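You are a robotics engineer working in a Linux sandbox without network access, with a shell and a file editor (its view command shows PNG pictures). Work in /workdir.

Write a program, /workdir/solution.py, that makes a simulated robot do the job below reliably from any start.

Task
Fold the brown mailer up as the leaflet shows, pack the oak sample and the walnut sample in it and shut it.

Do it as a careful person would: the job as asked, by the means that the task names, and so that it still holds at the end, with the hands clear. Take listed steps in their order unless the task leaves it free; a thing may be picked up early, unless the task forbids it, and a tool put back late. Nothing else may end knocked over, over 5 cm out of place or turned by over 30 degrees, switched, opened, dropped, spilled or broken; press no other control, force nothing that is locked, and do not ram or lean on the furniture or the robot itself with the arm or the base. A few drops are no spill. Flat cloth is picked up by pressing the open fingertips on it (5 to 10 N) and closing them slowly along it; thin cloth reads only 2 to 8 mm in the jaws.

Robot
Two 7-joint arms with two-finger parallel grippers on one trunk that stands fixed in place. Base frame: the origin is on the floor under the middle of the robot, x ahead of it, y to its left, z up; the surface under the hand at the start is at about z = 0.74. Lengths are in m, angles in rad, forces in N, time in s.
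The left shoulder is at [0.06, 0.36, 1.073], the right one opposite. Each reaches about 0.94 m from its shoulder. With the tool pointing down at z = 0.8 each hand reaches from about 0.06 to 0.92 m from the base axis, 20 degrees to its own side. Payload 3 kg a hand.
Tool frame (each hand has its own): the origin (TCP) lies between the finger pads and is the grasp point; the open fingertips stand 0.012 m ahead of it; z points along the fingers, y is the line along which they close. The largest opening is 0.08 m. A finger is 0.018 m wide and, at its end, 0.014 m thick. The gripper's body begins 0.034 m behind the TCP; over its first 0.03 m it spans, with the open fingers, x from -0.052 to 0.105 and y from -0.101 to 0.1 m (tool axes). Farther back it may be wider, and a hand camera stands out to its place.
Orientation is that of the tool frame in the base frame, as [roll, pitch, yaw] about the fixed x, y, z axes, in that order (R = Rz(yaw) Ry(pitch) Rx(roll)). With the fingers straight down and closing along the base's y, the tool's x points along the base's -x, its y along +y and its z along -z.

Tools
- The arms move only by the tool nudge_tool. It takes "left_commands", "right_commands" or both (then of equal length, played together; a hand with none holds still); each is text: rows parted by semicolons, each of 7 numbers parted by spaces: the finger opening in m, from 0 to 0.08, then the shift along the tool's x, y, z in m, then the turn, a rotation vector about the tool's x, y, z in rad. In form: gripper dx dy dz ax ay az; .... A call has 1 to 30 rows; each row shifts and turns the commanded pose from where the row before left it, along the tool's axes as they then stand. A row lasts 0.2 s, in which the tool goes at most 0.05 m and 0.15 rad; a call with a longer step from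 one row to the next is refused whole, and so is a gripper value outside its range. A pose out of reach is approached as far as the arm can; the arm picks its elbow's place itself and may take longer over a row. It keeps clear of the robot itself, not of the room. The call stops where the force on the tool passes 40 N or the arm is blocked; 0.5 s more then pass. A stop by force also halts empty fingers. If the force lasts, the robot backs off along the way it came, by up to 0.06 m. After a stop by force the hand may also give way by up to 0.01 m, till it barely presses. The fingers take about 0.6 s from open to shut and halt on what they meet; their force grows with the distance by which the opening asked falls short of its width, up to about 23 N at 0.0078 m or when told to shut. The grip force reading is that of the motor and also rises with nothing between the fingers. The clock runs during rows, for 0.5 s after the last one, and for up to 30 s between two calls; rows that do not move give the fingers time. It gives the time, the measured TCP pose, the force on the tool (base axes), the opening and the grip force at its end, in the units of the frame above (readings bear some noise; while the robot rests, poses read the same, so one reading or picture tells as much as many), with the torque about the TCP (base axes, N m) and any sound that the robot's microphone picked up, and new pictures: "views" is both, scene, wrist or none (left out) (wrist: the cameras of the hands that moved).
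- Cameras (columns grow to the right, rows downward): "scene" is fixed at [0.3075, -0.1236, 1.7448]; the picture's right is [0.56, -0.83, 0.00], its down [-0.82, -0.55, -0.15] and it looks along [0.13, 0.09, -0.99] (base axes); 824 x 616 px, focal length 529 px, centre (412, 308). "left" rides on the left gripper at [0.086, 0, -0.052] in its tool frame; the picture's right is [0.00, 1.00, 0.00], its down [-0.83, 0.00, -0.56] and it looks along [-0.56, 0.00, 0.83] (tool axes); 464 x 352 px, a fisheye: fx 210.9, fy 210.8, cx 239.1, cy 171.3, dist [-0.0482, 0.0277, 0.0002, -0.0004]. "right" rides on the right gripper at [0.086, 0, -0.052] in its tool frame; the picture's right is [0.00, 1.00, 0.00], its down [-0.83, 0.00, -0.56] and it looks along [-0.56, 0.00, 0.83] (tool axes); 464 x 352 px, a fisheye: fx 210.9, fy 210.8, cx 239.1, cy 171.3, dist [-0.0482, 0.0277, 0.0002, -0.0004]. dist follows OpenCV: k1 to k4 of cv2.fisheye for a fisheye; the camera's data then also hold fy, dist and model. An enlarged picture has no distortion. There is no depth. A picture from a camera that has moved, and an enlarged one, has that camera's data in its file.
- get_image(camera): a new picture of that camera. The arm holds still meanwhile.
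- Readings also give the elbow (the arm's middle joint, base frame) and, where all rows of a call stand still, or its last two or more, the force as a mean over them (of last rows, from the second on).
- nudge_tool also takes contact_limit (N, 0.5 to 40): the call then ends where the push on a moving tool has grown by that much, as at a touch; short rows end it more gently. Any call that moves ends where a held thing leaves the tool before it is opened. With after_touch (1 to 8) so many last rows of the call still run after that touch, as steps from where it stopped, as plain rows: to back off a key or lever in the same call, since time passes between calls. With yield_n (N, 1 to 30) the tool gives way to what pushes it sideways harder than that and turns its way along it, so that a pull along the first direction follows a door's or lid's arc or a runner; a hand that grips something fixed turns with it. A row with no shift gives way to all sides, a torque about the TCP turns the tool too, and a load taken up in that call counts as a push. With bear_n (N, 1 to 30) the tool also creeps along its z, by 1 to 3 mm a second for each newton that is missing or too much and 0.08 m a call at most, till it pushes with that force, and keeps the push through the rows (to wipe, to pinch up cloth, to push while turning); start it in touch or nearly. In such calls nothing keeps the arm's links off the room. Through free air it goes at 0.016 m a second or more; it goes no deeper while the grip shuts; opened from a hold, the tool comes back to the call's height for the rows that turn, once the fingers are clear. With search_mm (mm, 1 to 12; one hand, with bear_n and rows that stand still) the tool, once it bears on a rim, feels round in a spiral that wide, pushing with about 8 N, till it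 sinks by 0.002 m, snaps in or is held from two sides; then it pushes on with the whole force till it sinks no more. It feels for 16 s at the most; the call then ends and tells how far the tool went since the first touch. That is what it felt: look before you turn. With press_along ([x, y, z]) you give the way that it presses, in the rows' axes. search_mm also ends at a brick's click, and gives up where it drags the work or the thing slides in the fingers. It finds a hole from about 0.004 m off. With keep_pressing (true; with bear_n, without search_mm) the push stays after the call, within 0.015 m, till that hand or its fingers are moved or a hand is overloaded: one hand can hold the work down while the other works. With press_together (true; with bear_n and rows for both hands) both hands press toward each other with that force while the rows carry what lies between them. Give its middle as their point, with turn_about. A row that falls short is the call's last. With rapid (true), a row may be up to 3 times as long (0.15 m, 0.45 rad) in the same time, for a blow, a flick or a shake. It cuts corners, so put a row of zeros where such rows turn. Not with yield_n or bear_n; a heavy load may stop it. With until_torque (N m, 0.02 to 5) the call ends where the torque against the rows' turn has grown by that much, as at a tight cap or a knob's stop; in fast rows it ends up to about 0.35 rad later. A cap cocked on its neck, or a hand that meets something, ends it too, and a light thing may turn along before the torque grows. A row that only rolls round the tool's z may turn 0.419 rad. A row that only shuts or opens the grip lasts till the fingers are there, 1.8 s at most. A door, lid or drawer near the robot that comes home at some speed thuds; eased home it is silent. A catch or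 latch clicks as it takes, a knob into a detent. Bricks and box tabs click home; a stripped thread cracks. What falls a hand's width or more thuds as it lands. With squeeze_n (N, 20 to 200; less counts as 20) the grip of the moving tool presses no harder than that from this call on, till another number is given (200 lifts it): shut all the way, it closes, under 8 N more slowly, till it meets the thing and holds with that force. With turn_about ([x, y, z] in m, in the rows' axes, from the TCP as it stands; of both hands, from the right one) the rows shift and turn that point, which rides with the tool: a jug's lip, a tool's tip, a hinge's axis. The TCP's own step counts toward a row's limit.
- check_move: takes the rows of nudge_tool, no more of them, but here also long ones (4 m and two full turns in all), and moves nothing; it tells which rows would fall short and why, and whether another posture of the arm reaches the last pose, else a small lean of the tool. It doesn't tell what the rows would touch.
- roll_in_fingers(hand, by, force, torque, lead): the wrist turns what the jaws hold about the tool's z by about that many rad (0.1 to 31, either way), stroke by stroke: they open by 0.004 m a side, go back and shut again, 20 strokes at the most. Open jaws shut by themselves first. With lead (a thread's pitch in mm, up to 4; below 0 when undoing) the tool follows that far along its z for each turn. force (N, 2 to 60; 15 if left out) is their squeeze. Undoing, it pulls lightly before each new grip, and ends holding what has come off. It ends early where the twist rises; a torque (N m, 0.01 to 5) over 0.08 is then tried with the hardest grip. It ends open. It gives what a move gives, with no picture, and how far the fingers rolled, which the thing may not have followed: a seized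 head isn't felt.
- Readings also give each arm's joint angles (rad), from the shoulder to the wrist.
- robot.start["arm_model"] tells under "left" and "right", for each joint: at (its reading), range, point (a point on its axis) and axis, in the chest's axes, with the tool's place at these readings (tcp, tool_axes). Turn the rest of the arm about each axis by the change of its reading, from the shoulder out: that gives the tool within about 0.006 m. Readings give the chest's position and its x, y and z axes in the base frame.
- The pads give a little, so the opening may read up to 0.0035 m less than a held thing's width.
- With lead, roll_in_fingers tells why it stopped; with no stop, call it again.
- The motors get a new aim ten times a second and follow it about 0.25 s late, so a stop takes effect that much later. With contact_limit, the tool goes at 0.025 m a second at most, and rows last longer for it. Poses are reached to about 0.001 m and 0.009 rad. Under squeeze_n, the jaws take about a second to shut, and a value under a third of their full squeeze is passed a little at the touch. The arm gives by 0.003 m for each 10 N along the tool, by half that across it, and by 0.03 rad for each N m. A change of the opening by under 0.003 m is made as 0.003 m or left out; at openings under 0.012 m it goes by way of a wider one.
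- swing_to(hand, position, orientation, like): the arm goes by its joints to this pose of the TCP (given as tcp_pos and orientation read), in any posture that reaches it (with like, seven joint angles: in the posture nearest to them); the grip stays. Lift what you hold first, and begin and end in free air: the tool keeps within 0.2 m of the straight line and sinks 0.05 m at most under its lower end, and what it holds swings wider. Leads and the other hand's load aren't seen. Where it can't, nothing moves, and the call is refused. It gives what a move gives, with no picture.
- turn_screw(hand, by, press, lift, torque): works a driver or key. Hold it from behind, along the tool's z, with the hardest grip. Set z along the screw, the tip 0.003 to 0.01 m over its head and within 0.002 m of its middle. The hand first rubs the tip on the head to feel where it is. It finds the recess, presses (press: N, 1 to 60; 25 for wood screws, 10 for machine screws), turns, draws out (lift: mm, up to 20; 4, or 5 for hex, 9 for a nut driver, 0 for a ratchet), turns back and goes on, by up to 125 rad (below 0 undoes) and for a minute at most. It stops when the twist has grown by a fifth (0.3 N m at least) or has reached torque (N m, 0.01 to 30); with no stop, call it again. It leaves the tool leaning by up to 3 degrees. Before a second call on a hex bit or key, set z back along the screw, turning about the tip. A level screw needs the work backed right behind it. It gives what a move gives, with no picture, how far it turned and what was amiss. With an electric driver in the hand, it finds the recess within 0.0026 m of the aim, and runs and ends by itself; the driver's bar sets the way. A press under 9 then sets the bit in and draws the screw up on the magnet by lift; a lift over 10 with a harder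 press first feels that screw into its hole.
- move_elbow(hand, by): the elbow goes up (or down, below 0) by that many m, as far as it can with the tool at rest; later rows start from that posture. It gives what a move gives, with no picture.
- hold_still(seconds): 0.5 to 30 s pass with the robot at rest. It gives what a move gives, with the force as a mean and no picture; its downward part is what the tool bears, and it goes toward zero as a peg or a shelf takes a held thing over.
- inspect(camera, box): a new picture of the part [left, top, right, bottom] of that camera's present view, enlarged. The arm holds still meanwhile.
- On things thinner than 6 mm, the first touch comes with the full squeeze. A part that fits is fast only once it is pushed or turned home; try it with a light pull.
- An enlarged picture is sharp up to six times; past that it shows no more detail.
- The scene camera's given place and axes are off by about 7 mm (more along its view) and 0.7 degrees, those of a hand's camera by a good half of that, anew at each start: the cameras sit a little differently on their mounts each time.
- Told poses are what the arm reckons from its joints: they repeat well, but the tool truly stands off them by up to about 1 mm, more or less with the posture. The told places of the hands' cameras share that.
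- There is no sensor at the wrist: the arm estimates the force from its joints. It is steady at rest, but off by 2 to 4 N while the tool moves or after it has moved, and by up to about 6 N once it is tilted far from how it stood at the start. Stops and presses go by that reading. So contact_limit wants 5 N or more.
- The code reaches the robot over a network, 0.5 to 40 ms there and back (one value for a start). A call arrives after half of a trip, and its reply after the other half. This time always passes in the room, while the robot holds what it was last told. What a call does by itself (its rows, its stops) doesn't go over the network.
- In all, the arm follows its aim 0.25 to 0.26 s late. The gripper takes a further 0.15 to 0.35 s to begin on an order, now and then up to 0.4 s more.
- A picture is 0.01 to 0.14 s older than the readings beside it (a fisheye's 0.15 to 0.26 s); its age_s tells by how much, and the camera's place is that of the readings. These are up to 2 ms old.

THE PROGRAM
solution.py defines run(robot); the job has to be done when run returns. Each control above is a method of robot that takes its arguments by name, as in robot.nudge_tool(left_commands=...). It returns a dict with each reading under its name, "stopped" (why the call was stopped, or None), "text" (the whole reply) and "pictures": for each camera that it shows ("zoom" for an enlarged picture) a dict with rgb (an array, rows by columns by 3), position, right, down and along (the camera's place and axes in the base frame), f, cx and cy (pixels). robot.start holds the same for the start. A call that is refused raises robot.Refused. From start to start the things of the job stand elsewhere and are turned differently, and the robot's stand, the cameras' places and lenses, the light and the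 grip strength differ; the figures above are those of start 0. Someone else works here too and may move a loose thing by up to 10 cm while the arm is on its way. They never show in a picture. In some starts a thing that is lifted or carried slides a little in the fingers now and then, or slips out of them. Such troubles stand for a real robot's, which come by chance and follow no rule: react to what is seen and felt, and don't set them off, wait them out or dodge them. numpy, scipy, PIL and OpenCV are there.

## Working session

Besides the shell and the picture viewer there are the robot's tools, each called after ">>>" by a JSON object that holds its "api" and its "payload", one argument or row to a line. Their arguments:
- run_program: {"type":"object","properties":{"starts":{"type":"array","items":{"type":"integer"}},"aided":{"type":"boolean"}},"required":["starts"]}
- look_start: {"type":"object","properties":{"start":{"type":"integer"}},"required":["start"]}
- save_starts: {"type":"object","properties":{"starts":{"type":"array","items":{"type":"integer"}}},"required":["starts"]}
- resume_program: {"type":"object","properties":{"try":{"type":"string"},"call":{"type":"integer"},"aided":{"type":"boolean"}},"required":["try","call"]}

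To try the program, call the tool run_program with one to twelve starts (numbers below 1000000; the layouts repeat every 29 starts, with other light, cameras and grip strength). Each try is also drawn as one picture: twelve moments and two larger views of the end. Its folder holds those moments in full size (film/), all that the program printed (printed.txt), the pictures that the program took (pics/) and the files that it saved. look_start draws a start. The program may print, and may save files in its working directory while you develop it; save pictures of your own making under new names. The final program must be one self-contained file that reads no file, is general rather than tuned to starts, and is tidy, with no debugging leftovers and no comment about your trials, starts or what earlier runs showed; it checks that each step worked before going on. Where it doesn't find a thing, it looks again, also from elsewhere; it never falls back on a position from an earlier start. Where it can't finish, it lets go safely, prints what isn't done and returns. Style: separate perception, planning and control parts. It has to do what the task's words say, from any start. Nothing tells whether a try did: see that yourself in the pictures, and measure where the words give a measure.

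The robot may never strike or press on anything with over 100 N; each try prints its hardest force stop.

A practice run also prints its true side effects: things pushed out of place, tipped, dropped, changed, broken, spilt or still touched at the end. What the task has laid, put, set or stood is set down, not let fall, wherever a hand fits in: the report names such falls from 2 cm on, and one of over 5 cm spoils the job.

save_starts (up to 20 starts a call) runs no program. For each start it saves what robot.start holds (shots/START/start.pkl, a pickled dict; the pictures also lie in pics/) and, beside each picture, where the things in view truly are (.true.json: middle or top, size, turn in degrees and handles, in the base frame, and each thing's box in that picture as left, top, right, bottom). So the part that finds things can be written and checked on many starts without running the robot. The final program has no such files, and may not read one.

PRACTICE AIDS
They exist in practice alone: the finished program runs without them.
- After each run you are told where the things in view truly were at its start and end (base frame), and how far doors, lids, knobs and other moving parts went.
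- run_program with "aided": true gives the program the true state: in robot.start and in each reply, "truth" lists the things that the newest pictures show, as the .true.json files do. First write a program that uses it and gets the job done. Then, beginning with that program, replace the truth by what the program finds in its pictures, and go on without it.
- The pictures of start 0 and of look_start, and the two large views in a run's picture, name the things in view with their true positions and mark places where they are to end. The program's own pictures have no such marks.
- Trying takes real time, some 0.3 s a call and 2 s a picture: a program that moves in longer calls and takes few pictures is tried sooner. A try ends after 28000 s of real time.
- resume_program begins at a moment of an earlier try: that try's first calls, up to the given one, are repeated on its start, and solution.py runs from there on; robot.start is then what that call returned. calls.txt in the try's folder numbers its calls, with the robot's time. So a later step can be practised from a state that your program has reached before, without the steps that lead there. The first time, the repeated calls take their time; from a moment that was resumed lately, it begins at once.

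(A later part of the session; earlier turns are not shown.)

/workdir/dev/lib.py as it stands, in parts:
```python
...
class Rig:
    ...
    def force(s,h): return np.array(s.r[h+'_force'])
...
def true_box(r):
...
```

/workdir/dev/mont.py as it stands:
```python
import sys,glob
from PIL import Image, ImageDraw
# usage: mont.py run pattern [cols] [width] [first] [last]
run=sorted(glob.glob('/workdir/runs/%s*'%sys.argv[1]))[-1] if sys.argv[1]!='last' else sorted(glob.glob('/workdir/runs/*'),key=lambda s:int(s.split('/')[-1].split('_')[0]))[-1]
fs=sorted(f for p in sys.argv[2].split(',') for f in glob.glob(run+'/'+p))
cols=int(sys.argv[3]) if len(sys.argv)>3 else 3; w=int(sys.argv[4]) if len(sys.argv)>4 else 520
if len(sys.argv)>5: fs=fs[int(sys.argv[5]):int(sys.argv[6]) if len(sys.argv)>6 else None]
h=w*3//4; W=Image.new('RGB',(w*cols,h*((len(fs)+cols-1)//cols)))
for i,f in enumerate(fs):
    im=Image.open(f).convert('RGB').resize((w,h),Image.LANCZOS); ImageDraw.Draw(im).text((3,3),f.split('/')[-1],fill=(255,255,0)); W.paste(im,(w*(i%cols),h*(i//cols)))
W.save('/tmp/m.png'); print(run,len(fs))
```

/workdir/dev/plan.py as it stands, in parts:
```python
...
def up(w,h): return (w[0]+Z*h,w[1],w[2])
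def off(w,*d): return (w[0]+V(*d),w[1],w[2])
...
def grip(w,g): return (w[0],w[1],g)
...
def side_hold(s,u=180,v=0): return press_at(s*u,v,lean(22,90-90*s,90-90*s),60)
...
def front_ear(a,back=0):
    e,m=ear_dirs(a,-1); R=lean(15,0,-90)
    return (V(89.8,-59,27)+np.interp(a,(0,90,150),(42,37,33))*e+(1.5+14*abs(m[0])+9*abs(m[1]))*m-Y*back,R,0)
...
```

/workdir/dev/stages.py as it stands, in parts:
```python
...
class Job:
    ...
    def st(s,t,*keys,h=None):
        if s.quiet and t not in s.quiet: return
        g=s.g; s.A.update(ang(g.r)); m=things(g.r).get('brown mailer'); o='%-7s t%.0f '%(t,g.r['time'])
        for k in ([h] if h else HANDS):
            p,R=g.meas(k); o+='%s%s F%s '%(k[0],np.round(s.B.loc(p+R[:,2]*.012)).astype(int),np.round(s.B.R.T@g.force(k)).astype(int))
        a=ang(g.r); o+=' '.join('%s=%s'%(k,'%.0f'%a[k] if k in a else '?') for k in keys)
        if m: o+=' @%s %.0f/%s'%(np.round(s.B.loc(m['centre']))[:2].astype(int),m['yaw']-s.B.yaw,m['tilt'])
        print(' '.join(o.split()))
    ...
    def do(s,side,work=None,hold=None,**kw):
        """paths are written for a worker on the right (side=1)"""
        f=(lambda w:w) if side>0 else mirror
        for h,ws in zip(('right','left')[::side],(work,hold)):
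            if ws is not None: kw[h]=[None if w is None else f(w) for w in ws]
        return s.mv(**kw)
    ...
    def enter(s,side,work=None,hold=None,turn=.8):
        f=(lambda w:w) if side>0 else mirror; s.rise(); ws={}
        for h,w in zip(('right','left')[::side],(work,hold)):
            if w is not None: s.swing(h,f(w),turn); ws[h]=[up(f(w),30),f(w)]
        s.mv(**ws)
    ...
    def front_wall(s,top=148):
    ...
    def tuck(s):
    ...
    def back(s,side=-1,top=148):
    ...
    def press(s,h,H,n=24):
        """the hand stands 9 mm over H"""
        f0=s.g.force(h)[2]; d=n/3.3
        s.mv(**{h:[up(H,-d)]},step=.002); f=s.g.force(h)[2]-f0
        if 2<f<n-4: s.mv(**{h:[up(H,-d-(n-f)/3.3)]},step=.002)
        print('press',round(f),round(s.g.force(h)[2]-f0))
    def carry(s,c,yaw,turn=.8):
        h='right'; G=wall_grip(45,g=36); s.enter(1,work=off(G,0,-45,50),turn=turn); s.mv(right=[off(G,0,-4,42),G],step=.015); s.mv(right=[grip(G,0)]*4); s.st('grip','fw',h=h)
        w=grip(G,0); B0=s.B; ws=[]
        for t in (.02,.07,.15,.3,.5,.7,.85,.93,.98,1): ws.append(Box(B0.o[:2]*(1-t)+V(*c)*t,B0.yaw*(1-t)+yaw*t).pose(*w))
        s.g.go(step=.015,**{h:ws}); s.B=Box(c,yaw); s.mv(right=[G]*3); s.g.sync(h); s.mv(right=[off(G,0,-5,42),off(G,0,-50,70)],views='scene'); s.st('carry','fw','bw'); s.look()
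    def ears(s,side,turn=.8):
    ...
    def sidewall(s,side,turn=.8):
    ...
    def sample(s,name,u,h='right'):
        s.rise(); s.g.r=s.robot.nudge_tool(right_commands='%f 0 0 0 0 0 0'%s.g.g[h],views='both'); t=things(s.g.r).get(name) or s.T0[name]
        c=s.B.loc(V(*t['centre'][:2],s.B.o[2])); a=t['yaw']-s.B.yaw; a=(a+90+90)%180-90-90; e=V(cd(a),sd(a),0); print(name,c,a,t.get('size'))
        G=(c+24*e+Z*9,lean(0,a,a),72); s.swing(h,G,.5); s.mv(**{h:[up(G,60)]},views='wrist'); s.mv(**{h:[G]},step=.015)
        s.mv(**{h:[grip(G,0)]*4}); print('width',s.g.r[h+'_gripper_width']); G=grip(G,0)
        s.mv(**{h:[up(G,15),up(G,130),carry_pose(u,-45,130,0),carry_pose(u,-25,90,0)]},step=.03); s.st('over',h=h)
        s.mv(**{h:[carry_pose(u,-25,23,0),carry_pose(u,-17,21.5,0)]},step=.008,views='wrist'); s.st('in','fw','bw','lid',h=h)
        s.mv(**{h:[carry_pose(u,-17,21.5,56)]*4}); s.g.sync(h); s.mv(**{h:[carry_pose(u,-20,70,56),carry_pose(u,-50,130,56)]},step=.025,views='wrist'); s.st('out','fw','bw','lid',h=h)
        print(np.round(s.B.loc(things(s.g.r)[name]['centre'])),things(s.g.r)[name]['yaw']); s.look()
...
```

```bash
cd /workdir; echo "def carry_pose(u,v,z,g): return (V(u,v,z),lean(4,-90,-90),g)" >> dev/plan.py
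sed -i 's/lean(0,a,a),72)/lean(4,a,a),72)/; s/carry_pose(u,-17,21.5,/carry_pose(u,-17,22.5,/g; s/carry_pose(u,-25,23,0)/carry_pose(u,-25,24,0)/' dev/stages.py
cat > solution.py <<'E'
import sys; sys.path.insert(0,'/workdir/dev')
from stages import *
def run(robot):
    s=Job(robot); s.quiet=('end','carry')
    s.front_wall(); s.tuck(); s.back(-1); s.carry((.52,.10),-90); s.ears(1); s.ears(-1); s.sidewall(1); s.quiet=False; s.sidewall(-1)
    s.sample('oak sample',-30); s.sample('walnut sample',30)
E
```

```text
(no output)
```

>>> {"api": "run_program", "payload": {
  "starts": [0],
  "aided": true
}}

```text
start 0: the program ran to its end; ended at 454 s after 179 calls; force stops 0; side effects: none; picture: runs/064_start0/film.png
truly, at the start (base frame, m): brown mailer middle [0.397, 0.05, 0.741], turned -93.0 degrees; oak sample middle [0.394, -0.258, 0.748], turned 83.0 degrees; brown mailer inside top [0.401, 0.05, 0.743], turned -93.0 degrees; walnut sample middle [0.621, -0.184, 0.748], turned -27.0 degrees; brown mailer left lid wing middle [0.576, 0.144, 0.741], turned to 0.0 degrees (shut 90.0, open 0.0); brown mailer left back ear middle [0.49, 0.159, 0.741], turned to 0.0 degrees (shut 90.0, open 0.0); brown mailer lid middle [0.569, 0.039, 0.741], turned to -0.0 degrees (shut 90.0, open 0.0); brown mailer back wall middle [0.484, 0.045, 0.741], turned to -0.0 degrees (shut 90.0, open 0.0); brown mailer tuck flap middle [0.651, 0.034, 0.741], turned to -0.0 degrees (shut 90.0, open 0.0); brown mailer left outer wall middle [0.405, 0.174, 0.741], turned to -0.0 degrees (shut 90.0, open 0.0); brown mailer left wall top middle [0.407, 0.207, 0.741], turned to 0.0 degrees (shut 90.0, open 0.0); brown mailer left inner wall middle [0.409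, 0.241, 0.741], turned to 0.0 degrees (shut 90.0, open 0.0); end bracket middle [0.525, -0.438, 0.757], turned 5.0 degrees; brown mailer right lid wing middle [0.564, -0.065, 0.741], turned to 0.0 degrees (shut 90.0, open 0.0); brown mailer right back ear middle [0.476, -0.07, 0.741], turned to 0.0 degrees (shut 90.0, open 0.0); brown mailer left front ear middle [0.319, 0.17, 0.741], turned to -0.0 degrees (shut 90.0, open 0.0)
truly, at the end (base frame, m): brown mailer middle [0.522, 0.1, 0.741], turned -89.0 degrees; oak sample middle [0.443, -0.212, 0.748], turned 83.0 degrees; brown mailer inside top [0.526, 0.1, 0.743], turned -89.0 degrees; walnut sample middle [0.621, -0.184, 0.748], turned -27.0 degrees; brown mailer tuck flap middle [0.576, 0.101, 0.938], turned to 2.1 degrees (shut 90.0, open 0.0); brown mailer lid middle [0.582, 0.101, 0.857], turned to 11.0 degrees (shut 90.0, open 0.0); brown mailer left lid wing middle [0.579, 0.205, 0.857], turned to 6.3 degrees (shut 90.0, open 0.0); brown mailer left wall top middle [0.521, 0.19, 0.804], turned to 69.9 degrees (shut 90.0, open 0.0); brown mailer front wall middle [0.464, 0.1, 0.772], turned to 88.6 degrees (shut 90.0, open 0.0); brown mailer right lid wing middle [0.584, -0.003, 0.858], turned to -0.6 degrees (shut 90.0, open 0.0); brown mailer left inner wall middle [0.521, 0.187, 0.775], turned to 109.1 degrees (shut 90.0, open 0.0); brown mailer left outer wall middle [0.521, 0.194, 0.772], turned to 89.9 degrees (shut 90.0, open 0.0); brown mailer back wall middle [0.582, 0.101, 0.772], turned to 82.7 degrees (shut 90.0, open 0.0); brown mailer right front ear middle [0.469, -0.015, 0.771], turned to 7.1 degrees (shut 90.0, open 0.0); brown mailer right back ear middle [0.558, 0.009, 0.774], turned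 to 85.2 degrees (shut 90.0, open 0.0); brown mailer right outer wall middle [0.523, -0.024, 0.742], turned to 0.0 degrees (shut 90.0, open 0.0)
truly, parts that move: brown mailer left lid wing turns from 90 (shut) to 0 (open) degrees: 0 at the start, 0 to 6.3 on the way, 6.3 at the end; brown mailer left back ear turns from 90 (shut) to 0 (open) degrees: 0 at the start, -14.5 to 136.3 on the way, 89.5 at the end; brown mailer lid turns from 90 (shut) to 0 (open) degrees: -0 at the start, -0 to 28.3 on the way, 11 at the end; brown mailer back wall turns from 90 (shut) to 0 (open) degrees: -0 at the start, -0 to 143.1 on the way, 82.7 at the end; brown mailer tuck flap turns from 90 (shut) to 0 (open) degrees: -0 at the start, -18.3 to 42.1 on the way, 2.1 at the end; brown mailer left outer wall turns from 90 (shut) to 0 (open) degrees: -0 at the start, -0.2 to 90.4 on the way, 89.9 at the end; brown mailer left wall top turns from 90 (shut) to 0 (open) degrees: 0 at the start, -0.3 to 71.3 on the way, 69.9 at the end; brown mailer left inner wall turns from 90 (shut) to 0 (open) degrees: 0 at the start, 0 to 118.7 on the way, 109.1 at the end
 -56 37] F[ 4 -2 12] low=89 lwt=33 liw=110 lfe=97 lbe=89 fw=89 bw=73 @[1 0] 1/0
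g30 t377 l[-77 -1 25] F[ 7 1 11] r[ 44 -56 36] F[ 2 -1 11] low=89 lwt=34 liw=111 lfe=96 lbe=89 fw=89 bw=74 @[0 0] 1/0
g22 t378 l[-79 -2 25] F[10 2 9] r[ 43 -56 36] F[-2 -1 11] low=90 lwt=35 liw=113 lfe=95 lbe=89 fw=89 bw=74 @[-2 0] 1/0
g14 t380 l[-83 -2 25] F[13 1 10] r[ 41 -56 36] F[-7 -1 8] low=90 lwt=36 liw=113 lfe=94 lbe=89 fw=88 bw=74 @[-4 0] 1/0
shut t381 l[-84 -2 25] F[14 0 8] r[ 40 -57 36] F[-8 -1 8] low=90 lwt=38 liw=114 lfe=94 lbe=89 fw=88 bw=75 @[-4 0] 1/0
0.0302
z20/0 t383 l[-85 -3 23] F[11 0 10] low=90 lwt=40 liw=114 fw=88 bw=75 @[-4 0] 1/0
z17/0 t384 l[-86 -2 22] F[ 9 -2 17] low=90 lwt=41 liw=116 fw=88 bw=76 @[-4 0] 1/0
z14/0 t385 l[-85 -2 22] F[ 7 -5 25] low=90 lwt=40 liw=115 fw=88 bw=76 @[-4 0] 1/0
z11/0 t386 l[-85 -2 22] F[ 5 -8 33] low=89 lwt=42 liw=114 fw=88 bw=77 @[-4 0] 1/0
z10/0 t387 l[-85 -2 22] F[ 5 -9 34] low=89 lwt=43 liw=113 fw=88 bw=77 @[-4 0] 1/0
z10/0 t390 l[-87 -2 21] F[ 4 -8 33] low=89 lwt=47 liw=112 fw=88 bw=78 @[-4 0] 1/0
z8/0 t392 l[-88 -2 21] F[ 3 -9 37] low=89 lwt=48 liw=113 fw=88 bw=79 @[-4 0] 1/0
z8/0 t395 l[-90 -1 21] F[-2 -8 37] low=90 lwt=53 liw=114 fw=88 bw=80 @[-4 0] 1/0
z8/0 t399 l[-92 -1 21] F[-5 -6 36] low=90 lwt=57 liw=118 fw=88 bw=81 @[-3 0] 1/0
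z8/0 t402 l[-92 0 20] F[-8 -6 38] low=90 lwt=61 liw=119 fw=88 bw=82 @[-2 0] 1/0
z8/0 t406 l[-92 0 20] F[-7 -5 34] low=90 lwt=63 liw=117 fw=88 bw=82 @[-2 0] 1/0
z8/0 t409 l[-91 1 20] F[-7 -4 36] low=90 lwt=65 liw=115 fw=88 bw=82 @[-2 0] 1/0
z8/0 t413 l[-91 1 20] F[-7 -4 33] low=90 lwt=66 liw=113 fw=88 bw=82 @[-1 1] 1/0
z6/0 t413 l[-91 1 20] F[-6 -4 37] low=90 lwt=67 liw=113 fw=88 bw=82 @[-1 1] 1/0
z6/0 t417 l[-91 0 19] F[-5 -4 37] low=90 lwt=69 liw=111 fw=88 bw=82 @[-1 1] 1/0
z6/0 t420 l[-91 1 19] F[-5 -4 34] low=90 lwt=71 liw=109 fw=88 bw=83 @[-1 1] 1/0
open t425 l[-90 -2 120] F[ 0 0 -1] r[ 44 -56 36] F[ 2 -2 11] low=90 lwt=70 liw=109 fw=89 bw=83 @[-1 0] 1/0
end t429 l[-90 -2 120] F[-1 0 0] r[ 61 -128 74] F[ 1 -2 0] low=90 lwt=70 liw=109 fw=89 bw=83 @[0 1] 1/0
oak sample [ 357.0778 -131.4491    0.    ] -7.5844391864388285 [0.095, 0.05, 0.017]
width 0.0
over t447 r[-29 -24 90] F[ 2 -2 2] @[0 0] 0/0
in t450 r[-29 -14 23] F[ 1 -2 1] fw=89 bw=83 lid=11 @[0 0] 0/0
out t453 r[-30 -50 130] F[ 2 -1 0] fw=89 bw=83 lid=11 @[0 0] 0/0
[312. -82.   8.] 83.0
NOTE ['right hand out of reach, approached as far as the arm can: row 3 (row 3: the arm would meet the other arm; short by 0.013 m and 0.0 rad)']
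```

```bash
cd /workdir; head -45 runs/064_start0/printed.txt | cut -c1-170
```

```text
press 20 20
press 13 20
press 25 25
0.0025
end t131 l[-15 62 250] F[ 0 3 -1] r[174 0 30] F[ 2 -1 -1] bw=85 lid=13 tf=2 row=0 fw=82 @[ 1 -1] 0/0
carry t150 l[-137 -53 319] F[1 1 1] r[ 45 -109 102] F[ 3 -1 0] fw=82 bw=78 @[-1 -1] 0/0
press 20 26
end t202 l[-171 0 116] F[0 2 0] r[218 -29 127] F[ 3 -2 2] rfe=7 rbe=? fw=? bw=? lid=11 @[-8 25] 7/0
press 12 23
end t252 l[-219 -30 126] F[0 1 1] r[172 -1 117] F[ 1 -1 0] lfe=99 lbe=80 fw=? bw=? lid=? @[-8 24] 8/0
0.0
end t341 l[ -62 -129 74] F[0 4 1] r[ 89 -2 119] F[ 0 -1 1] row=0 rwt=4 riw=14 fw=82 bw=72 @[1 2] -0/0
hold t360 l[-271 -2 9] F[-1 2 4] r[ 45 -56 37] F[ 4 -4 13] low=0 lwt=-0 liw=0 lfe=99 lbe=? fw=89 bw=72 @[1 0] 1/0
pre t362 l[-261 -2 9] F[-12 1 3] r[ 45 -56 37] F[ 4 -3 12] low=0 lwt=-0 liw=0 lfe=99 lbe=? fw=89 bw=72 @[1 0] 1/0
52 t366 l[-237 -2 61] F[-5 1 0] r[ 46 -56 36] F[ 7 -3 12] low=1 lwt=36 liw=16 lfe=99 lbe=80 fw=89 bw=72 @[2 0] 1/0
40 t368 l[-186 -2 91] F[-2 3 0] r[ 46 -56 36] F[ 7 -3 12] low=24 lwt=59 liw=14 lfe=99 lbe=80 fw=89 bw=72 @[2 0] 1/0
90 t371 l[-110 -2 99] F[-3 0 0] r[ 46 -56 36] F[ 6 -4 13] low=66 lwt=63 liw=13 lfe=99 lbe=80 fw=89 bw=72 @[1 0] 1/0
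flat t373 l[-80 -2 67] F[-2 2 5] r[ 46 -56 36] F[ 6 -3 13] low=82 lwt=64 liw=33 lfe=99 lbe=94 fw=89 bw=72 @[1 0] 1/0
z50 t374 l[-77 -2 52] F[ 1 -1 10] r[ 45 -56 36] F[ 6 -3 12] low=90 lwt=30 liw=83 lfe=99 lbe=102 fw=89 bw=73 @[1 0] 1/0
z22 t376 l[-75 -1 26] F[ 2 1 15] r[ 45 -56 37] F[ 4 -2 12] low=89 lwt=33 liw=110 lfe=97 lbe=89 fw=89 bw=73 @[1 0] 1/0
g30 t377 l[-77 -1 25] F[ 7 1 11] r[ 44 -56 36] F[ 2 -1 11] low=89 lwt=34 liw=111 lfe=96 lbe=89 fw=89 bw=74 @[0 0] 1/0
g22 t378 l[-79 -2 25] F[10 2 9] r[ 43 -56 36] F[-2 -1 11] low=90 lwt=35 liw=113 lfe=95 lbe=89 fw=89 bw=74 @[-2 0] 1/0
g14 t380 l[-83 -2 25] F[13 1 10] r[ 41 -56 36] F[-7 -1 8] low=90 lwt=36 liw=113 lfe=94 lbe=89 fw=88 bw=74 @[-4 0] 1/0
shut t381 l[-84 -2 25] F[14 0 8] r[ 40 -57 36] F[-8 -1 8] low=90 lwt=38 liw=114 lfe=94 lbe=89 fw=88 bw=75 @[-4 0] 1/0
0.0302
z20/0 t383 l[-85 -3 23] F[11 0 10] low=90 lwt=40 liw=114 fw=88 bw=75 @[-4 0] 1/0
z17/0 t384 l[-86 -2 22] F[ 9 -2 17] low=90 lwt=41 liw=116 fw=88 bw=76 @[-4 0] 1/0
z14/0 t385 l[-85 -2 22] F[ 7 -5 25] low=90 lwt=40 liw=115 fw=88 bw=76 @[-4 0] 1/0
z11/0 t386 l[-85 -2 22] F[ 5 -8 33] low=89 lwt=42 liw=114 fw=88 bw=77 @[-4 0] 1/0
z10/0 t387 l[-85 -2 22] F[ 5 -9 34] low=89 lwt=43 liw=113 fw=88 bw=77 @[-4 0] 1/0
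z10/0 t390 l[-87 -2 21] F[ 4 -8 33] low=89 lwt=47 liw=112 fw=88 bw=78 @[-4 0] 1/0
z8/0 t392 l[-88 -2 21] F[ 3 -9 37] low=89 lwt=48 liw=113 fw=88 bw=79 @[-4 0] 1/0
z8/0 t395 l[-90 -1 21] F[-2 -8 37] low=90 lwt=53 liw=114 fw=88 bw=80 @[-4 0] 1/0
z8/0 t399 l[-92 -1 21] F[-5 -6 36] low=90 lwt=57 liw=118 fw=88 bw=81 @[-3 0] 1/0
z8/0 t402 l[-92 0 20] F[-8 -6 38] low=90 lwt=61 liw=119 fw=88 bw=82 @[-2 0] 1/0
z8/0 t406 l[-92 0 20] F[-7 -5 34] low=90 lwt=63 liw=117 fw=88 bw=82 @[-2 0] 1/0
z8/0 t409 l[-91 1 20] F[-7 -4 36] low=90 lwt=65 liw=115 fw=88 bw=82 @[-2 0] 1/0
z8/0 t413 l[-91 1 20] F[-7 -4 33] low=90 lwt=66 liw=113 fw=88 bw=82 @[-1 1] 1/0
z6/0 t413 l[-91 1 20] F[-6 -4 37] low=90 lwt=67 liw=113 fw=88 bw=82 @[-1 1] 1/0
z6/0 t417 l[-91 0 19] F[-5 -4 37] low=90 lwt=69 liw=111 fw=88 bw=82 @[-1 1] 1/0
z6/0 t420 l[-91 1 19] F[-5 -4 34] low=90 lwt=71 liw=109 fw=88 bw=83 @[-1 1] 1/0
open t425 l[-90 -2 120] F[ 0 0 -1] r[ 44 -56 36] F[ 2 -2 11] low=90 lwt=70 liw=109 fw=89 bw=83 @[-1 0] 1/0
end t429 l[-90 -2 120] F[-1 0 0] r[ 61 -128 74] F[ 1 -2 0] low=90 lwt=70 liw=109 fw=89 bw=83 @[0 1] 1/0
oak sample [ 357.0778 -131.4491    0.    ] -7.5844391864388285 [0.095, 0.05, 0.017]
width 0.0
```

View /workdir/runs/064_start0/film.png

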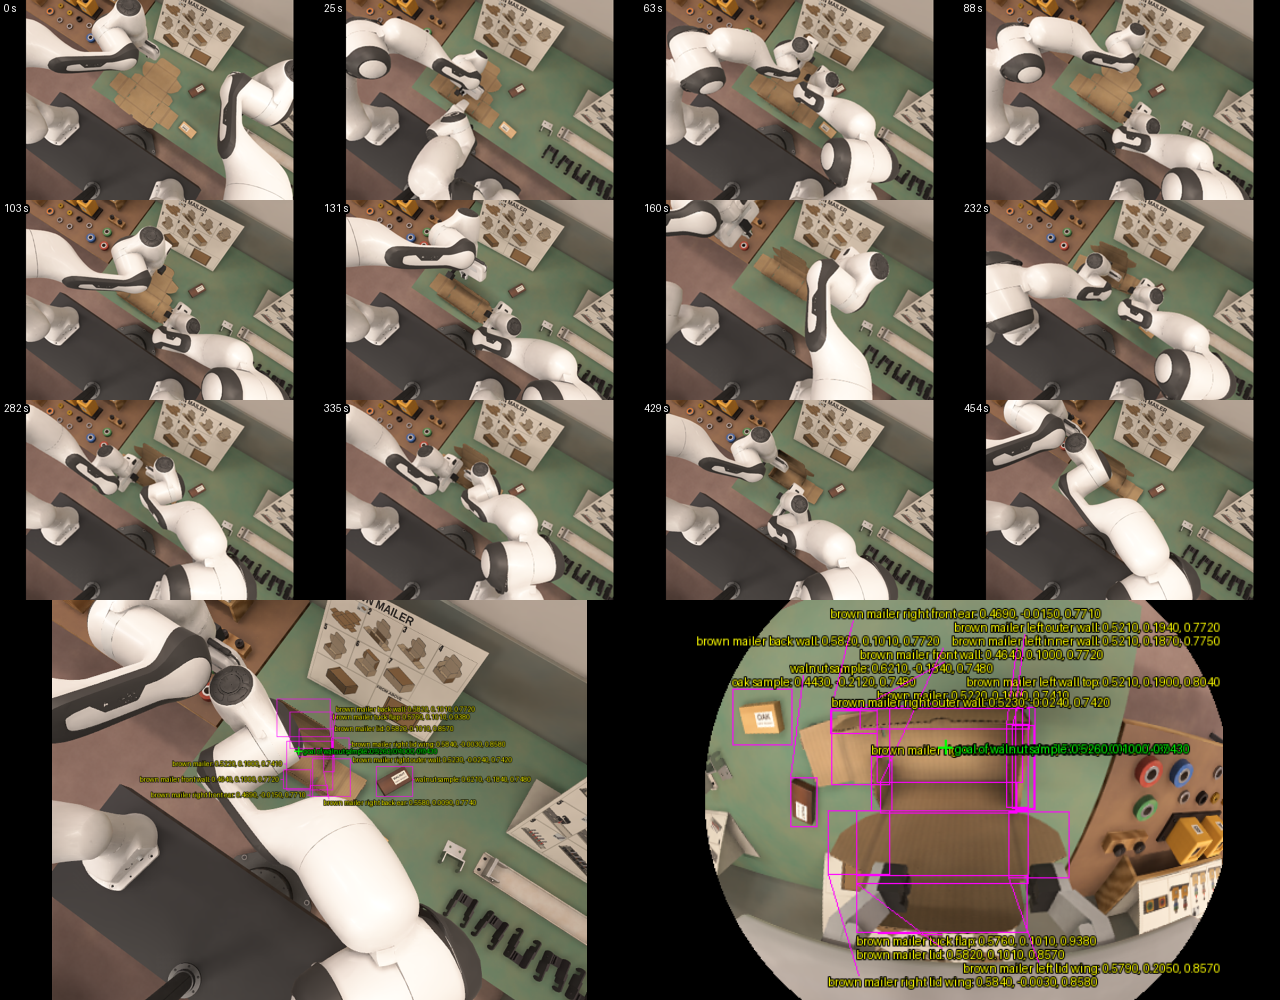

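```bash
cd /workdir; ls runs/064_start0/pics | grep png | tr '\n' ' ' | cut -c1-1500; echo; ls runs/064_start0/pics | grep -c png; sed -n 48,78p runs/064_start0/calls.txt | tr '\n' ';'; ls -la --time-style=full-iso runs/064_start0/pics/*.png | awk '{print substr($7,1,8), $9}' | sed 's#runs/064_start0/pics/##' | awk 'NR%8==1' | tr '\n' ' '
```

```text
000_left.png 000_right.png 000_scene.png 007_left.png 007_right.png 019_right.png 020_scene.png 030_left.png 030_right.png 036_left.png 036_right.png 047_left.png 049_left.png 050_left.png 052_scene.png 053_scene.png 055_scene.png 056_left.png 057_scene.png 058_scene.png 059_scene.png 062_scene.png 063_scene.png 073_scene.png 082_right.png 084_right.png 087_right.png 089_right.png 090_right.png 093_right.png 094_scene.png 103_left.png 104_left.png 107_left.png 109_left.png 110_left.png 113_left.png 114_scene.png 122_left.png 122_right.png 124_right.png 125_right.png 126_right.png 128_right.png 128_scene.png 129_right.png 130_right.png 131_right.png 132_right.png 133_right.png 134_right.png 135_right.png 136_right.png 137_right.png 138_right.png 139_right.png 140_right.png 141_right.png 156_right.png 158_scene.png 165_left.png 165_right.png 168_left.png 169_left.png 170_left.png 171_left.png 171_scene.png 172_left.png 173_left.png 174_left.png 175_left.png 176_left.png 177_left.png 178_left.png 179_left.png 180_left.png 181_left.png 182_left.png 184_left.png 192_left.png 198_left.png 200_scene.png 202_right.png 202_scene.png 204_right.png 208_right.png 210_right.png 

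87
48 130.7 s nudge_tool;49 133.9 s nudge_tool;50 138.4 s swing_to;51 140.5 s nudge_tool;52 142.2 s nudge_tool;53 144.2 s nudge_tool;54 147.5 s nudge_tool;55 149.0 s nudge_tool;56 150.5 s nudge_tool;57 153.1 s nudge_tool;58 155.4 s swing_to;59 159.8 s swing_to;60 161.9 s nudge_tool;61 164.2 s nudge_tool;62 165.2 s nudge_tool;63 166.9 s nudge_tool;64 169.8 s nudge_tool;65 172.3 s nudge_tool;66 180.8 s hold_still;67 183.5 s nudge_tool;68 185.9 s nudge_tool;69 188.2 s nudge_tool;70 189.9 s nudge_tool;71 198.5 s hold_still;72 200.4 s nudge_tool;73 202.3 s nudge_tool;74 204.4 s nudge_tool;75 206.9 s swing_to;76 210.2 s swing_to;77 213.0 s nudge_tool;78 215.4 s nudge_tool;00:00:00 000_left.png 00:00:00 030_right.png 00:00:00 055_scene.png 00:00:00 082_right.png 00:00:00 104_left.png 00:00:00 124_right.png 00:00:00 132_right.png 00:00:00 140_right.png 00:00:00 170_left.png 00:00:00 177_left.png 00:00:00 198_left.png 
```

```bash
cd /workdir; python dev/mont.py 064 'pics/073_*.png,pics/08*.png,pics/09*.png' 4 400
```

```text
/workdir/runs/064_start0 8
```

View /tmp/m.png

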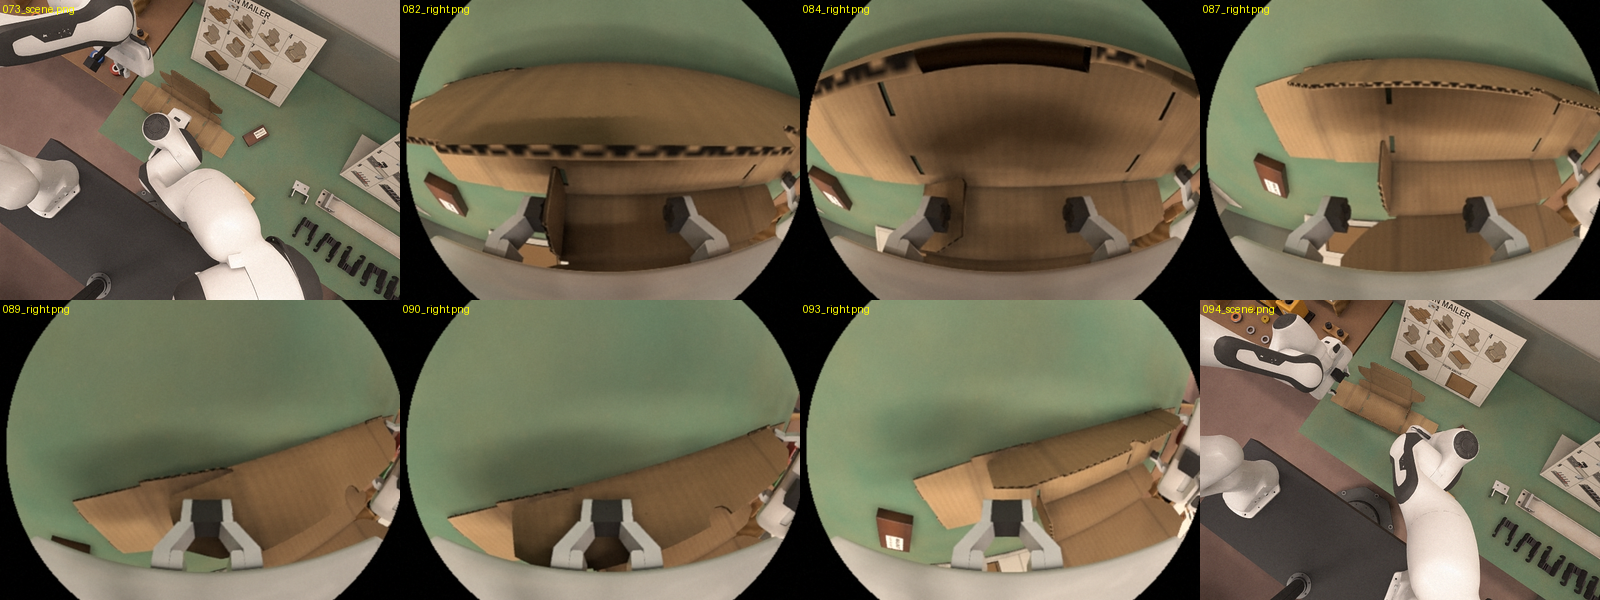

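```bash
cd /workdir; cat runs/062_start0/printed.txt | cut -c1-170; ls runs/062_start0/pics | grep png | tr '\n' ' '; python dev/mont.py 062 'pics/*right.png' 4 400; grep -h -E "^(b90|f90|b160|f160)" runs/0[45]*/printed.txt | tail -24 | cut -c1-150
```

```text
[0.3992 0.0478 0.7403] -91.18804289210924
rise t130 l[-190 65 251] F[-1 1 2] r[191 1 241] F[ 1 -1 1] fw=? bw=? lid=12 @[0 0] 0/0
swing t135 l[-190 65 251] F[0 2 1] r[ 45 -63 240] F[ 1 -2 0] fw=82 bw=85 lid=12 @[ 2 -10] -4/0
down t137 l[-190 65 251] F[0 2 1] r[ 44 -62 77] F[ 1 -1 1] fw=82 bw=72 lid=10 @[ 2 -10] -4/0
STOP stopped in row 3 (right hand): the force on the tool passed its limit at 40 N (the readings are from after the
at stop    t=138.2 | l z1.0014 err(mm)[0. 0. 0.] a0.000 F[ 2.7 -0.6  0.6] w0.0000 | r z0.8152 err(mm)[0. 0. 0.] a0.000 F[-2.  -0.9  1.7] w0.0355
bw=72 fw=82 lfe=-1 llw=0 lid=10 rbe=-1 rfe=-1 riw=0 rlw=0 row=0 rwt=-0 tf=1 @[0.389, 0.046, 0.741] -95.0 tilt 0
066_scene.png 068_right.png 068_scene.png 070_right.png 070_scene.png 072_right.png 072_scene.png /workdir/runs/062_start0 3
b90 t118 l[-56 17 31] F[-3 0 -1] r[180 1 6] F[ 4 -6 20] lfe=-6 lbe=85 fw=85 bw=64 lid=? @[1 1] -0/6
b90 t137 l[-55 16 31] F[-2 1 1] r[180 1 6] F[ 4 -5 19] lfe=-6 lbe=91 fw=85 bw=86 lid=0 @[0 0] 0/0
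b160 t139 l[-20 29 30] F[-4 -1 0] r[180 1 6] F[ 4 -5 20] lfe=-6 lbe=147 fw=85 bw=78 lid=0 @[0 0] 0/0
f90 t154 l[-105 -23 27] F[-4 0 0] r[180 3 6] F[ 1 -2 19] lfe=88 lbe=86 fw=92 bw=77 lid=? @[0 8] -2/0
f160 t156 l[-64 -38 27] F[-3 2 -2] r[181 3 6] F[ 3 -1 19] lfe=171 lbe=86 fw=74 bw=77 lid=? @[1 9] -2/0
b90 t186 l[-181 0 6] F[ 0 -2 20] r[55 18 32] F[ 3 -1 1] rfe=-6 rbe=90 fw=74 bw=86 lid=0 @[0 0] 0/0
b160 t188 l[-181 0 6] F[-1 -3 22] r[21 31 32] F[ 3 -2 2] rfe=-6 rbe=146 fw=74 bw=76 lid=0 @[0 0] 0/0
b90 t138 l[-56 17 31] F[-3 0 1] r[173 0 6] F[ 3 -7 28] lfe=-6 lbe=89 fw=85 bw=87 lid=0 @[-1 0] 0/0
b160 t139 l[-20 30 31] F[-3 -1 0] r[173 0 6] F[ 4 -7 28] lfe=-6 lbe=147 fw=85 bw=78 lid=0 @[-1 0] 0/0
f90 t154 l[-105 -22 27] F[-3 -1 1] r[173 2 6] F[ 3 -3 28] lfe=88 lbe=87 fw=92 bw=77 lid=? @[0 6] -2/0
f160 t156 l[-71 -31 27] F[-4 2 -1] r[174 2 6] F[ 3 -1 28] lfe=160 lbe=87 fw=79 bw=77 lid=? @[0 7] -2/0
b90 t185 l[-173 2 6] F[-1 -3 25] r[54 17 32] F[ 1 -1 1] rfe=-6 rbe=91 fw=78 bw=86 lid=0 @[0 0] -0/0
b160 t187 l[-173 2 6] F[-1 -3 26] r[20 30 32] F[ 3 -1 1] rfe=-6 rbe=146 fw=78 bw=78 lid=0 @[0 0] -0/0
f90 t202 l[-173 2 6] F[-1 -1 25] r[105 -22 27] F[ 4 -3 0] rfe=89 rbe=86 fw=92 bw=? lid=? @[0 3] 1/0
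f160 t204 l[-173 2 6] F[-1 0 25] r[ 69 -31 27] F[ 3 -2 0] rfe=154 rbe=86 fw=82 bw=78 lid=? @[0 3] 1/0
```

View /tmp/m.png

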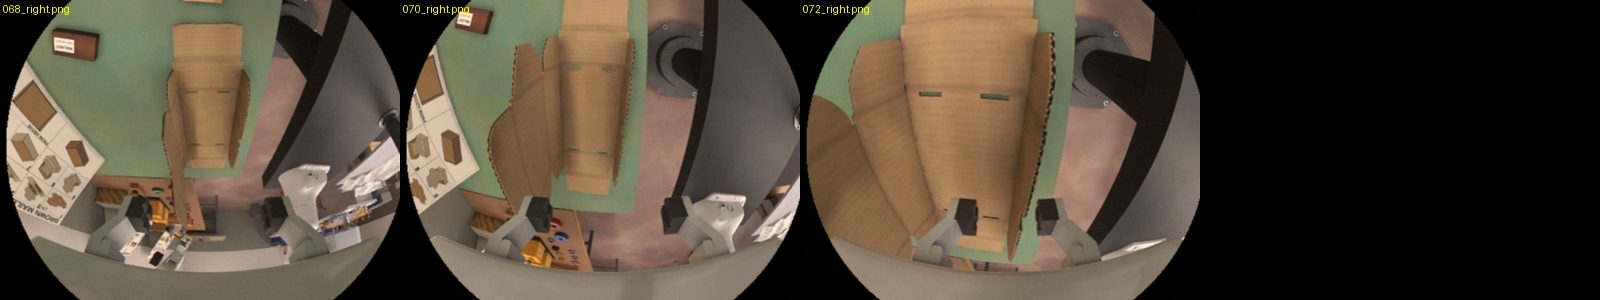

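```bash
cd /workdir; cat > solution.py <<'E'
import sys; sys.path.insert(0,'/workdir/dev')
from stages import *
def run(robot):
    s=Job(robot); t0=time.time(); side=1
    H=grip(side_hold(-1,172),70); K=('rfe','row','fw','bw'); w0=off(front_ear(0),0,-14,0)
    s.enter(side,hold=up(H,9),work=up(w0,30))
    s.press('left',H,27); s.do(1,work=[w0],views='wrist'); s.st('at',*K)
    def sh(t):
        a=ang(s.g.r); print(t,{k:a.get(k) for k in K},np.round(s.B.loc(true_box(s.g.r).o),1)[:2],'%.1f'%(true_box(s.g.r).yaw-s.B.yaw),np.round(s.B.R.T@s.g.force('right'),1),np.round(s.B.R.T@s.g.force('left'),1),s.g.r['left_ft_torque'])
    for w in [off(front_ear(0),0,-6,0),off(front_ear(0),0,-3,0)]+[front_ear(a) for a in (0,3,6,9,12,16,20,30,45,60,90)]:
        s.do(1,work=[w]*3,views='wrist'); sh('')
    print(time.time()-t0,s.g.r['time'])
E
```

```text
(no output)
```

>>> {"api": "resume_program", "payload": {
  "try": "064_start0",
  "call": 56,
  "aided": true
}}

```text
start 0: the program ran to its end; ended at 180 s after 19 calls; force stops 0; side effects: mailer right front ear is still touched; mailer left inner is still touched; picture: runs/065_start0/film.png
truly, at the start (base frame, m): brown mailer middle [0.397, 0.05, 0.741], turned -93.0 degrees; oak sample middle [0.394, -0.258, 0.748], turned 83.0 degrees; brown mailer inside top [0.401, 0.05, 0.743], turned -93.0 degrees; walnut sample middle [0.621, -0.184, 0.748], turned -27.0 degrees; brown mailer left lid wing middle [0.576, 0.144, 0.741], turned to 0.0 degrees (shut 90.0, open 0.0); brown mailer left back ear middle [0.49, 0.159, 0.741], turned to 0.0 degrees (shut 90.0, open 0.0); brown mailer lid middle [0.569, 0.039, 0.741], turned to -0.0 degrees (shut 90.0, open 0.0); brown mailer back wall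 middle [0.484, 0.045, 0.741], turned to -0.0 degrees (shut 90.0, open 0.0); brown mailer tuck flap middle [0.651, 0.034, 0.741], turned to -0.0 degrees (shut 90.0, open 0.0); brown mailer left outer wall middle [0.405, 0.174, 0.741], turned to -0.0 degrees (shut 90.0, open 0.0); brown mailer left wall top middle [0.407, 0.207, 0.741], turned to 0.0 degrees (shut 90.0, open 0.0); brown mailer left inner wall middle [0.409, 0.241, 0.741], turned to 0.0 degrees (shut 90.0, open 0.0); end bracket middle [0.525, -0.438, 0.757], turned 5.0 degrees; brown mailer right lid wing middle [0.564, -0.065, 0.741], turned to 0.0 degrees (shut 90.0, open 0.0); brown mailer right back ear middle [0.476, -0.07, 0.741], turned to 0.0 degrees (shut 90.0, open 0.0); brown mailer left front ear middle [0.319, 0.17, 0.741], turned to -0.0 degrees (shut 90.0, open 0.0)
truly, at the end (base frame, m): brown mailer middle [0.525, 0.101, 0.742], turned -88.0 degrees; oak sample middle [0.394, -0.258, 0.748], turned 83.0 degrees; brown mailer inside top [0.529, 0.102, 0.743], turned -88.0 degrees; walnut sample middle [0.621, -0.184, 0.748], turned -27.0 degrees; brown mailer right front ear middle [0.497, 0.009, 0.77], turned to 86.5 degrees (shut 90.0, open 0.0); brown mailer left inner wall middle [0.519, 0.292, 0.741], turned to 0.3 degrees (shut 90.0, open 0.0); brown mailer left wall top middle [0.52, 0.259, 0.741], turned to -0.3 degrees (shut 90.0, open 0.0); brown mailer right outer wall middle [0.529, -0.023, 0.742], turned to -0.5 degrees (shut 90.0, open 0.0); brown mailer left outer wall middle [0.521, 0.225, 0.742], turned to 0.1 degrees (shut 90.0, open 0.0); brown mailer right wall top middle [0.53, -0.056, 0.742], turned to 1.2 degrees (shut 90.0, open 0.0); brown mailer left front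 ear middle [0.465, 0.215, 0.771], turned to -0.8 degrees (shut 90.0, open 0.0); brown mailer left back ear middle [0.585, 0.218, 0.77], turned to -0.8 degrees (shut 90.0, open 0.0); brown mailer right back ear middle [0.592, -0.011, 0.77], turned to -0.8 degrees (shut 90.0, open 0.0); brown mailer right inner wall middle [0.531, -0.09, 0.742], turned to 0.6 degrees (shut 90.0, open 0.0); brown mailer front wall middle [0.469, 0.1, 0.772], turned to 91.5 degrees (shut 90.0, open 0.0); brown mailer right lid wing middle [0.599, -0.001, 0.857], turned to 0.2 degrees (shut 90.0, open 0.0)
truly, parts that move: brown mailer left lid wing turns from 90 (shut) to 0 (open) degrees: 0 at the start, 0 to 0 on the way, 0 at the end; brown mailer left back ear turns from 90 (shut) to 0 (open) degrees: 0 at the start, -14.5 to 0 on the way, -0.8 at the end; brown mailer lid turns from 90 (shut) to 0 (open) degrees: -0 at the start, -0 to 28.3 on the way, 11.2 at the end; brown mailer back wall turns from 90 (shut) to 0 (open) degrees: -0 at the start, -0 to 143.1 on the way, 77.3 at the end; brown mailer tuck flap turns from 90 (shut) to 0 (open) degrees: -0 at the start, -18.3 to 42.1 on the way, 2.2 at the end; brown mailer left outer wall turns from 90 (shut) to 0 (open) degrees: -0 at the start, -0 to 0.6 on the way, 0.1 at the end; brown mailer left wall top turns from 90 (shut) to 0 (open) degrees: 0 at the start, -0.3 to 0 on the way, -0.3 at the end; brown mailer left inner wall turns from 90 (shut) to 0 (open) degrees: 0 at the start, 0 to 0.3 on the way, 0.3 at the end
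press 24 24
at t165 l[-173 0 6] F[-1 -5 24] r[133 -83 26] F[ 2 -1 0] rfe=-1 row=0 fw=82 bw=? @[0 0] -0/0
 {'rfe': 0.9, 'row': 0.0, 'fw': 81.9, 'bw': None} [-0.  -0.2] 0.1 [ 0.8 -1.9  0.9] [-0.3 -4.5 23.7] [-0.08, 0.42, 0.22]
 {'rfe': 3.7, 'row': 0.0, 'fw': 82.6, 'bw': None} [-0.  -0.2] 0.1 [ 0.5 -2.3  0.1] [-0.3 -4.3 23.7] [-0.11, 0.43, 0.22]
 {'rfe': 4.0, 'row': 0.0, 'fw': 86.0, 'bw': None} [-0.  -0.2] 0.1 [ 1.4 -1.6 -0.8] [-0.4 -4.3 23.9] [-0.1, 0.46, 0.2]
 {'rfe': 4.9, 'row': 0.0, 'fw': 86.5, 'bw': None} [-0.  -0.2] 0.1 [ 0.5 -2.2 -0.3] [-0.4 -4.4 23.6] [-0.11, 0.43, 0.21]
 {'rfe': 5.8, 'row': 0.0, 'fw': 88.2, 'bw': None} [-0.  -0.2] 0.1 [ 1.1 -1.5  0. ] [-0.3 -4.2 23.6] [-0.11, 0.44, 0.21]
 {'rfe': 6.0, 'row': 0.0, 'fw': 89.3, 'bw': None} [-0.  -0.2] 0.1 [ 0.7 -1.6 -0.1] [-0.3 -4.1 23.7] [-0.1, 0.45, 0.21]
 {'rfe': 7.3, 'row': 0.0, 'fw': 90.3, 'bw': None} [-0.1 -0. ] 0.2 [ 0.9 -1.5  1. ] [-0.4 -4.2 23.7] [-0.12, 0.43, 0.22]
 {'rfe': 9.9, 'row': 0.0, 'fw': 90.5, 'bw': None} [-0.1  0.2] 0.2 [-0.4 -1.9 -0.3] [-0.5 -4.1 23.6] [-0.1, 0.47, 0.25]
 {'rfe': 11.7, 'row': 0.0, 'fw': 91.9, 'bw': None} [-0.1  0.3] 0.3 [-0.1 -2.6  0.5] [-0.3 -3.9 23.7] [-0.11, 0.45, 0.26]
 {'rfe': 16.8, 'row': 0.0, 'fw': 94.9, 'bw': None} [-0.2  1.7] 0.4 [ 0.6 -2.8  0.6] [-1.3 -2.4 23. ] [-0.13, 0.45, 0.33]
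 {'rfe': 30.0, 'row': -0.9, 'fw': 95.8, 'bw': None} [-0.4  2.8] 0.8 [ 0.2 -3.7 -0.8] [-1.2 -1.4 22.9] [-0.12, 0.48, 0.44]
 {'rfe': 42.5, 'row': -2.6, 'fw': 95.8, 'bw': None} [-0.4  4.7] 1.1 [ 3.8 -5.5  2.1] [-1.8  0.2 22.4] [-0.1, 0.55, 0.53]
 {'rfe': 86.5, 'row': -0.5, 'fw': 91.5, 'bw': None} [-0.7  5.7] 1.5 [ 1.6 -1.9 -0.3] [-2.1  0.5 22.4] [-0.08, 0.55, 0.54]
61.4367151260376 179.8
```

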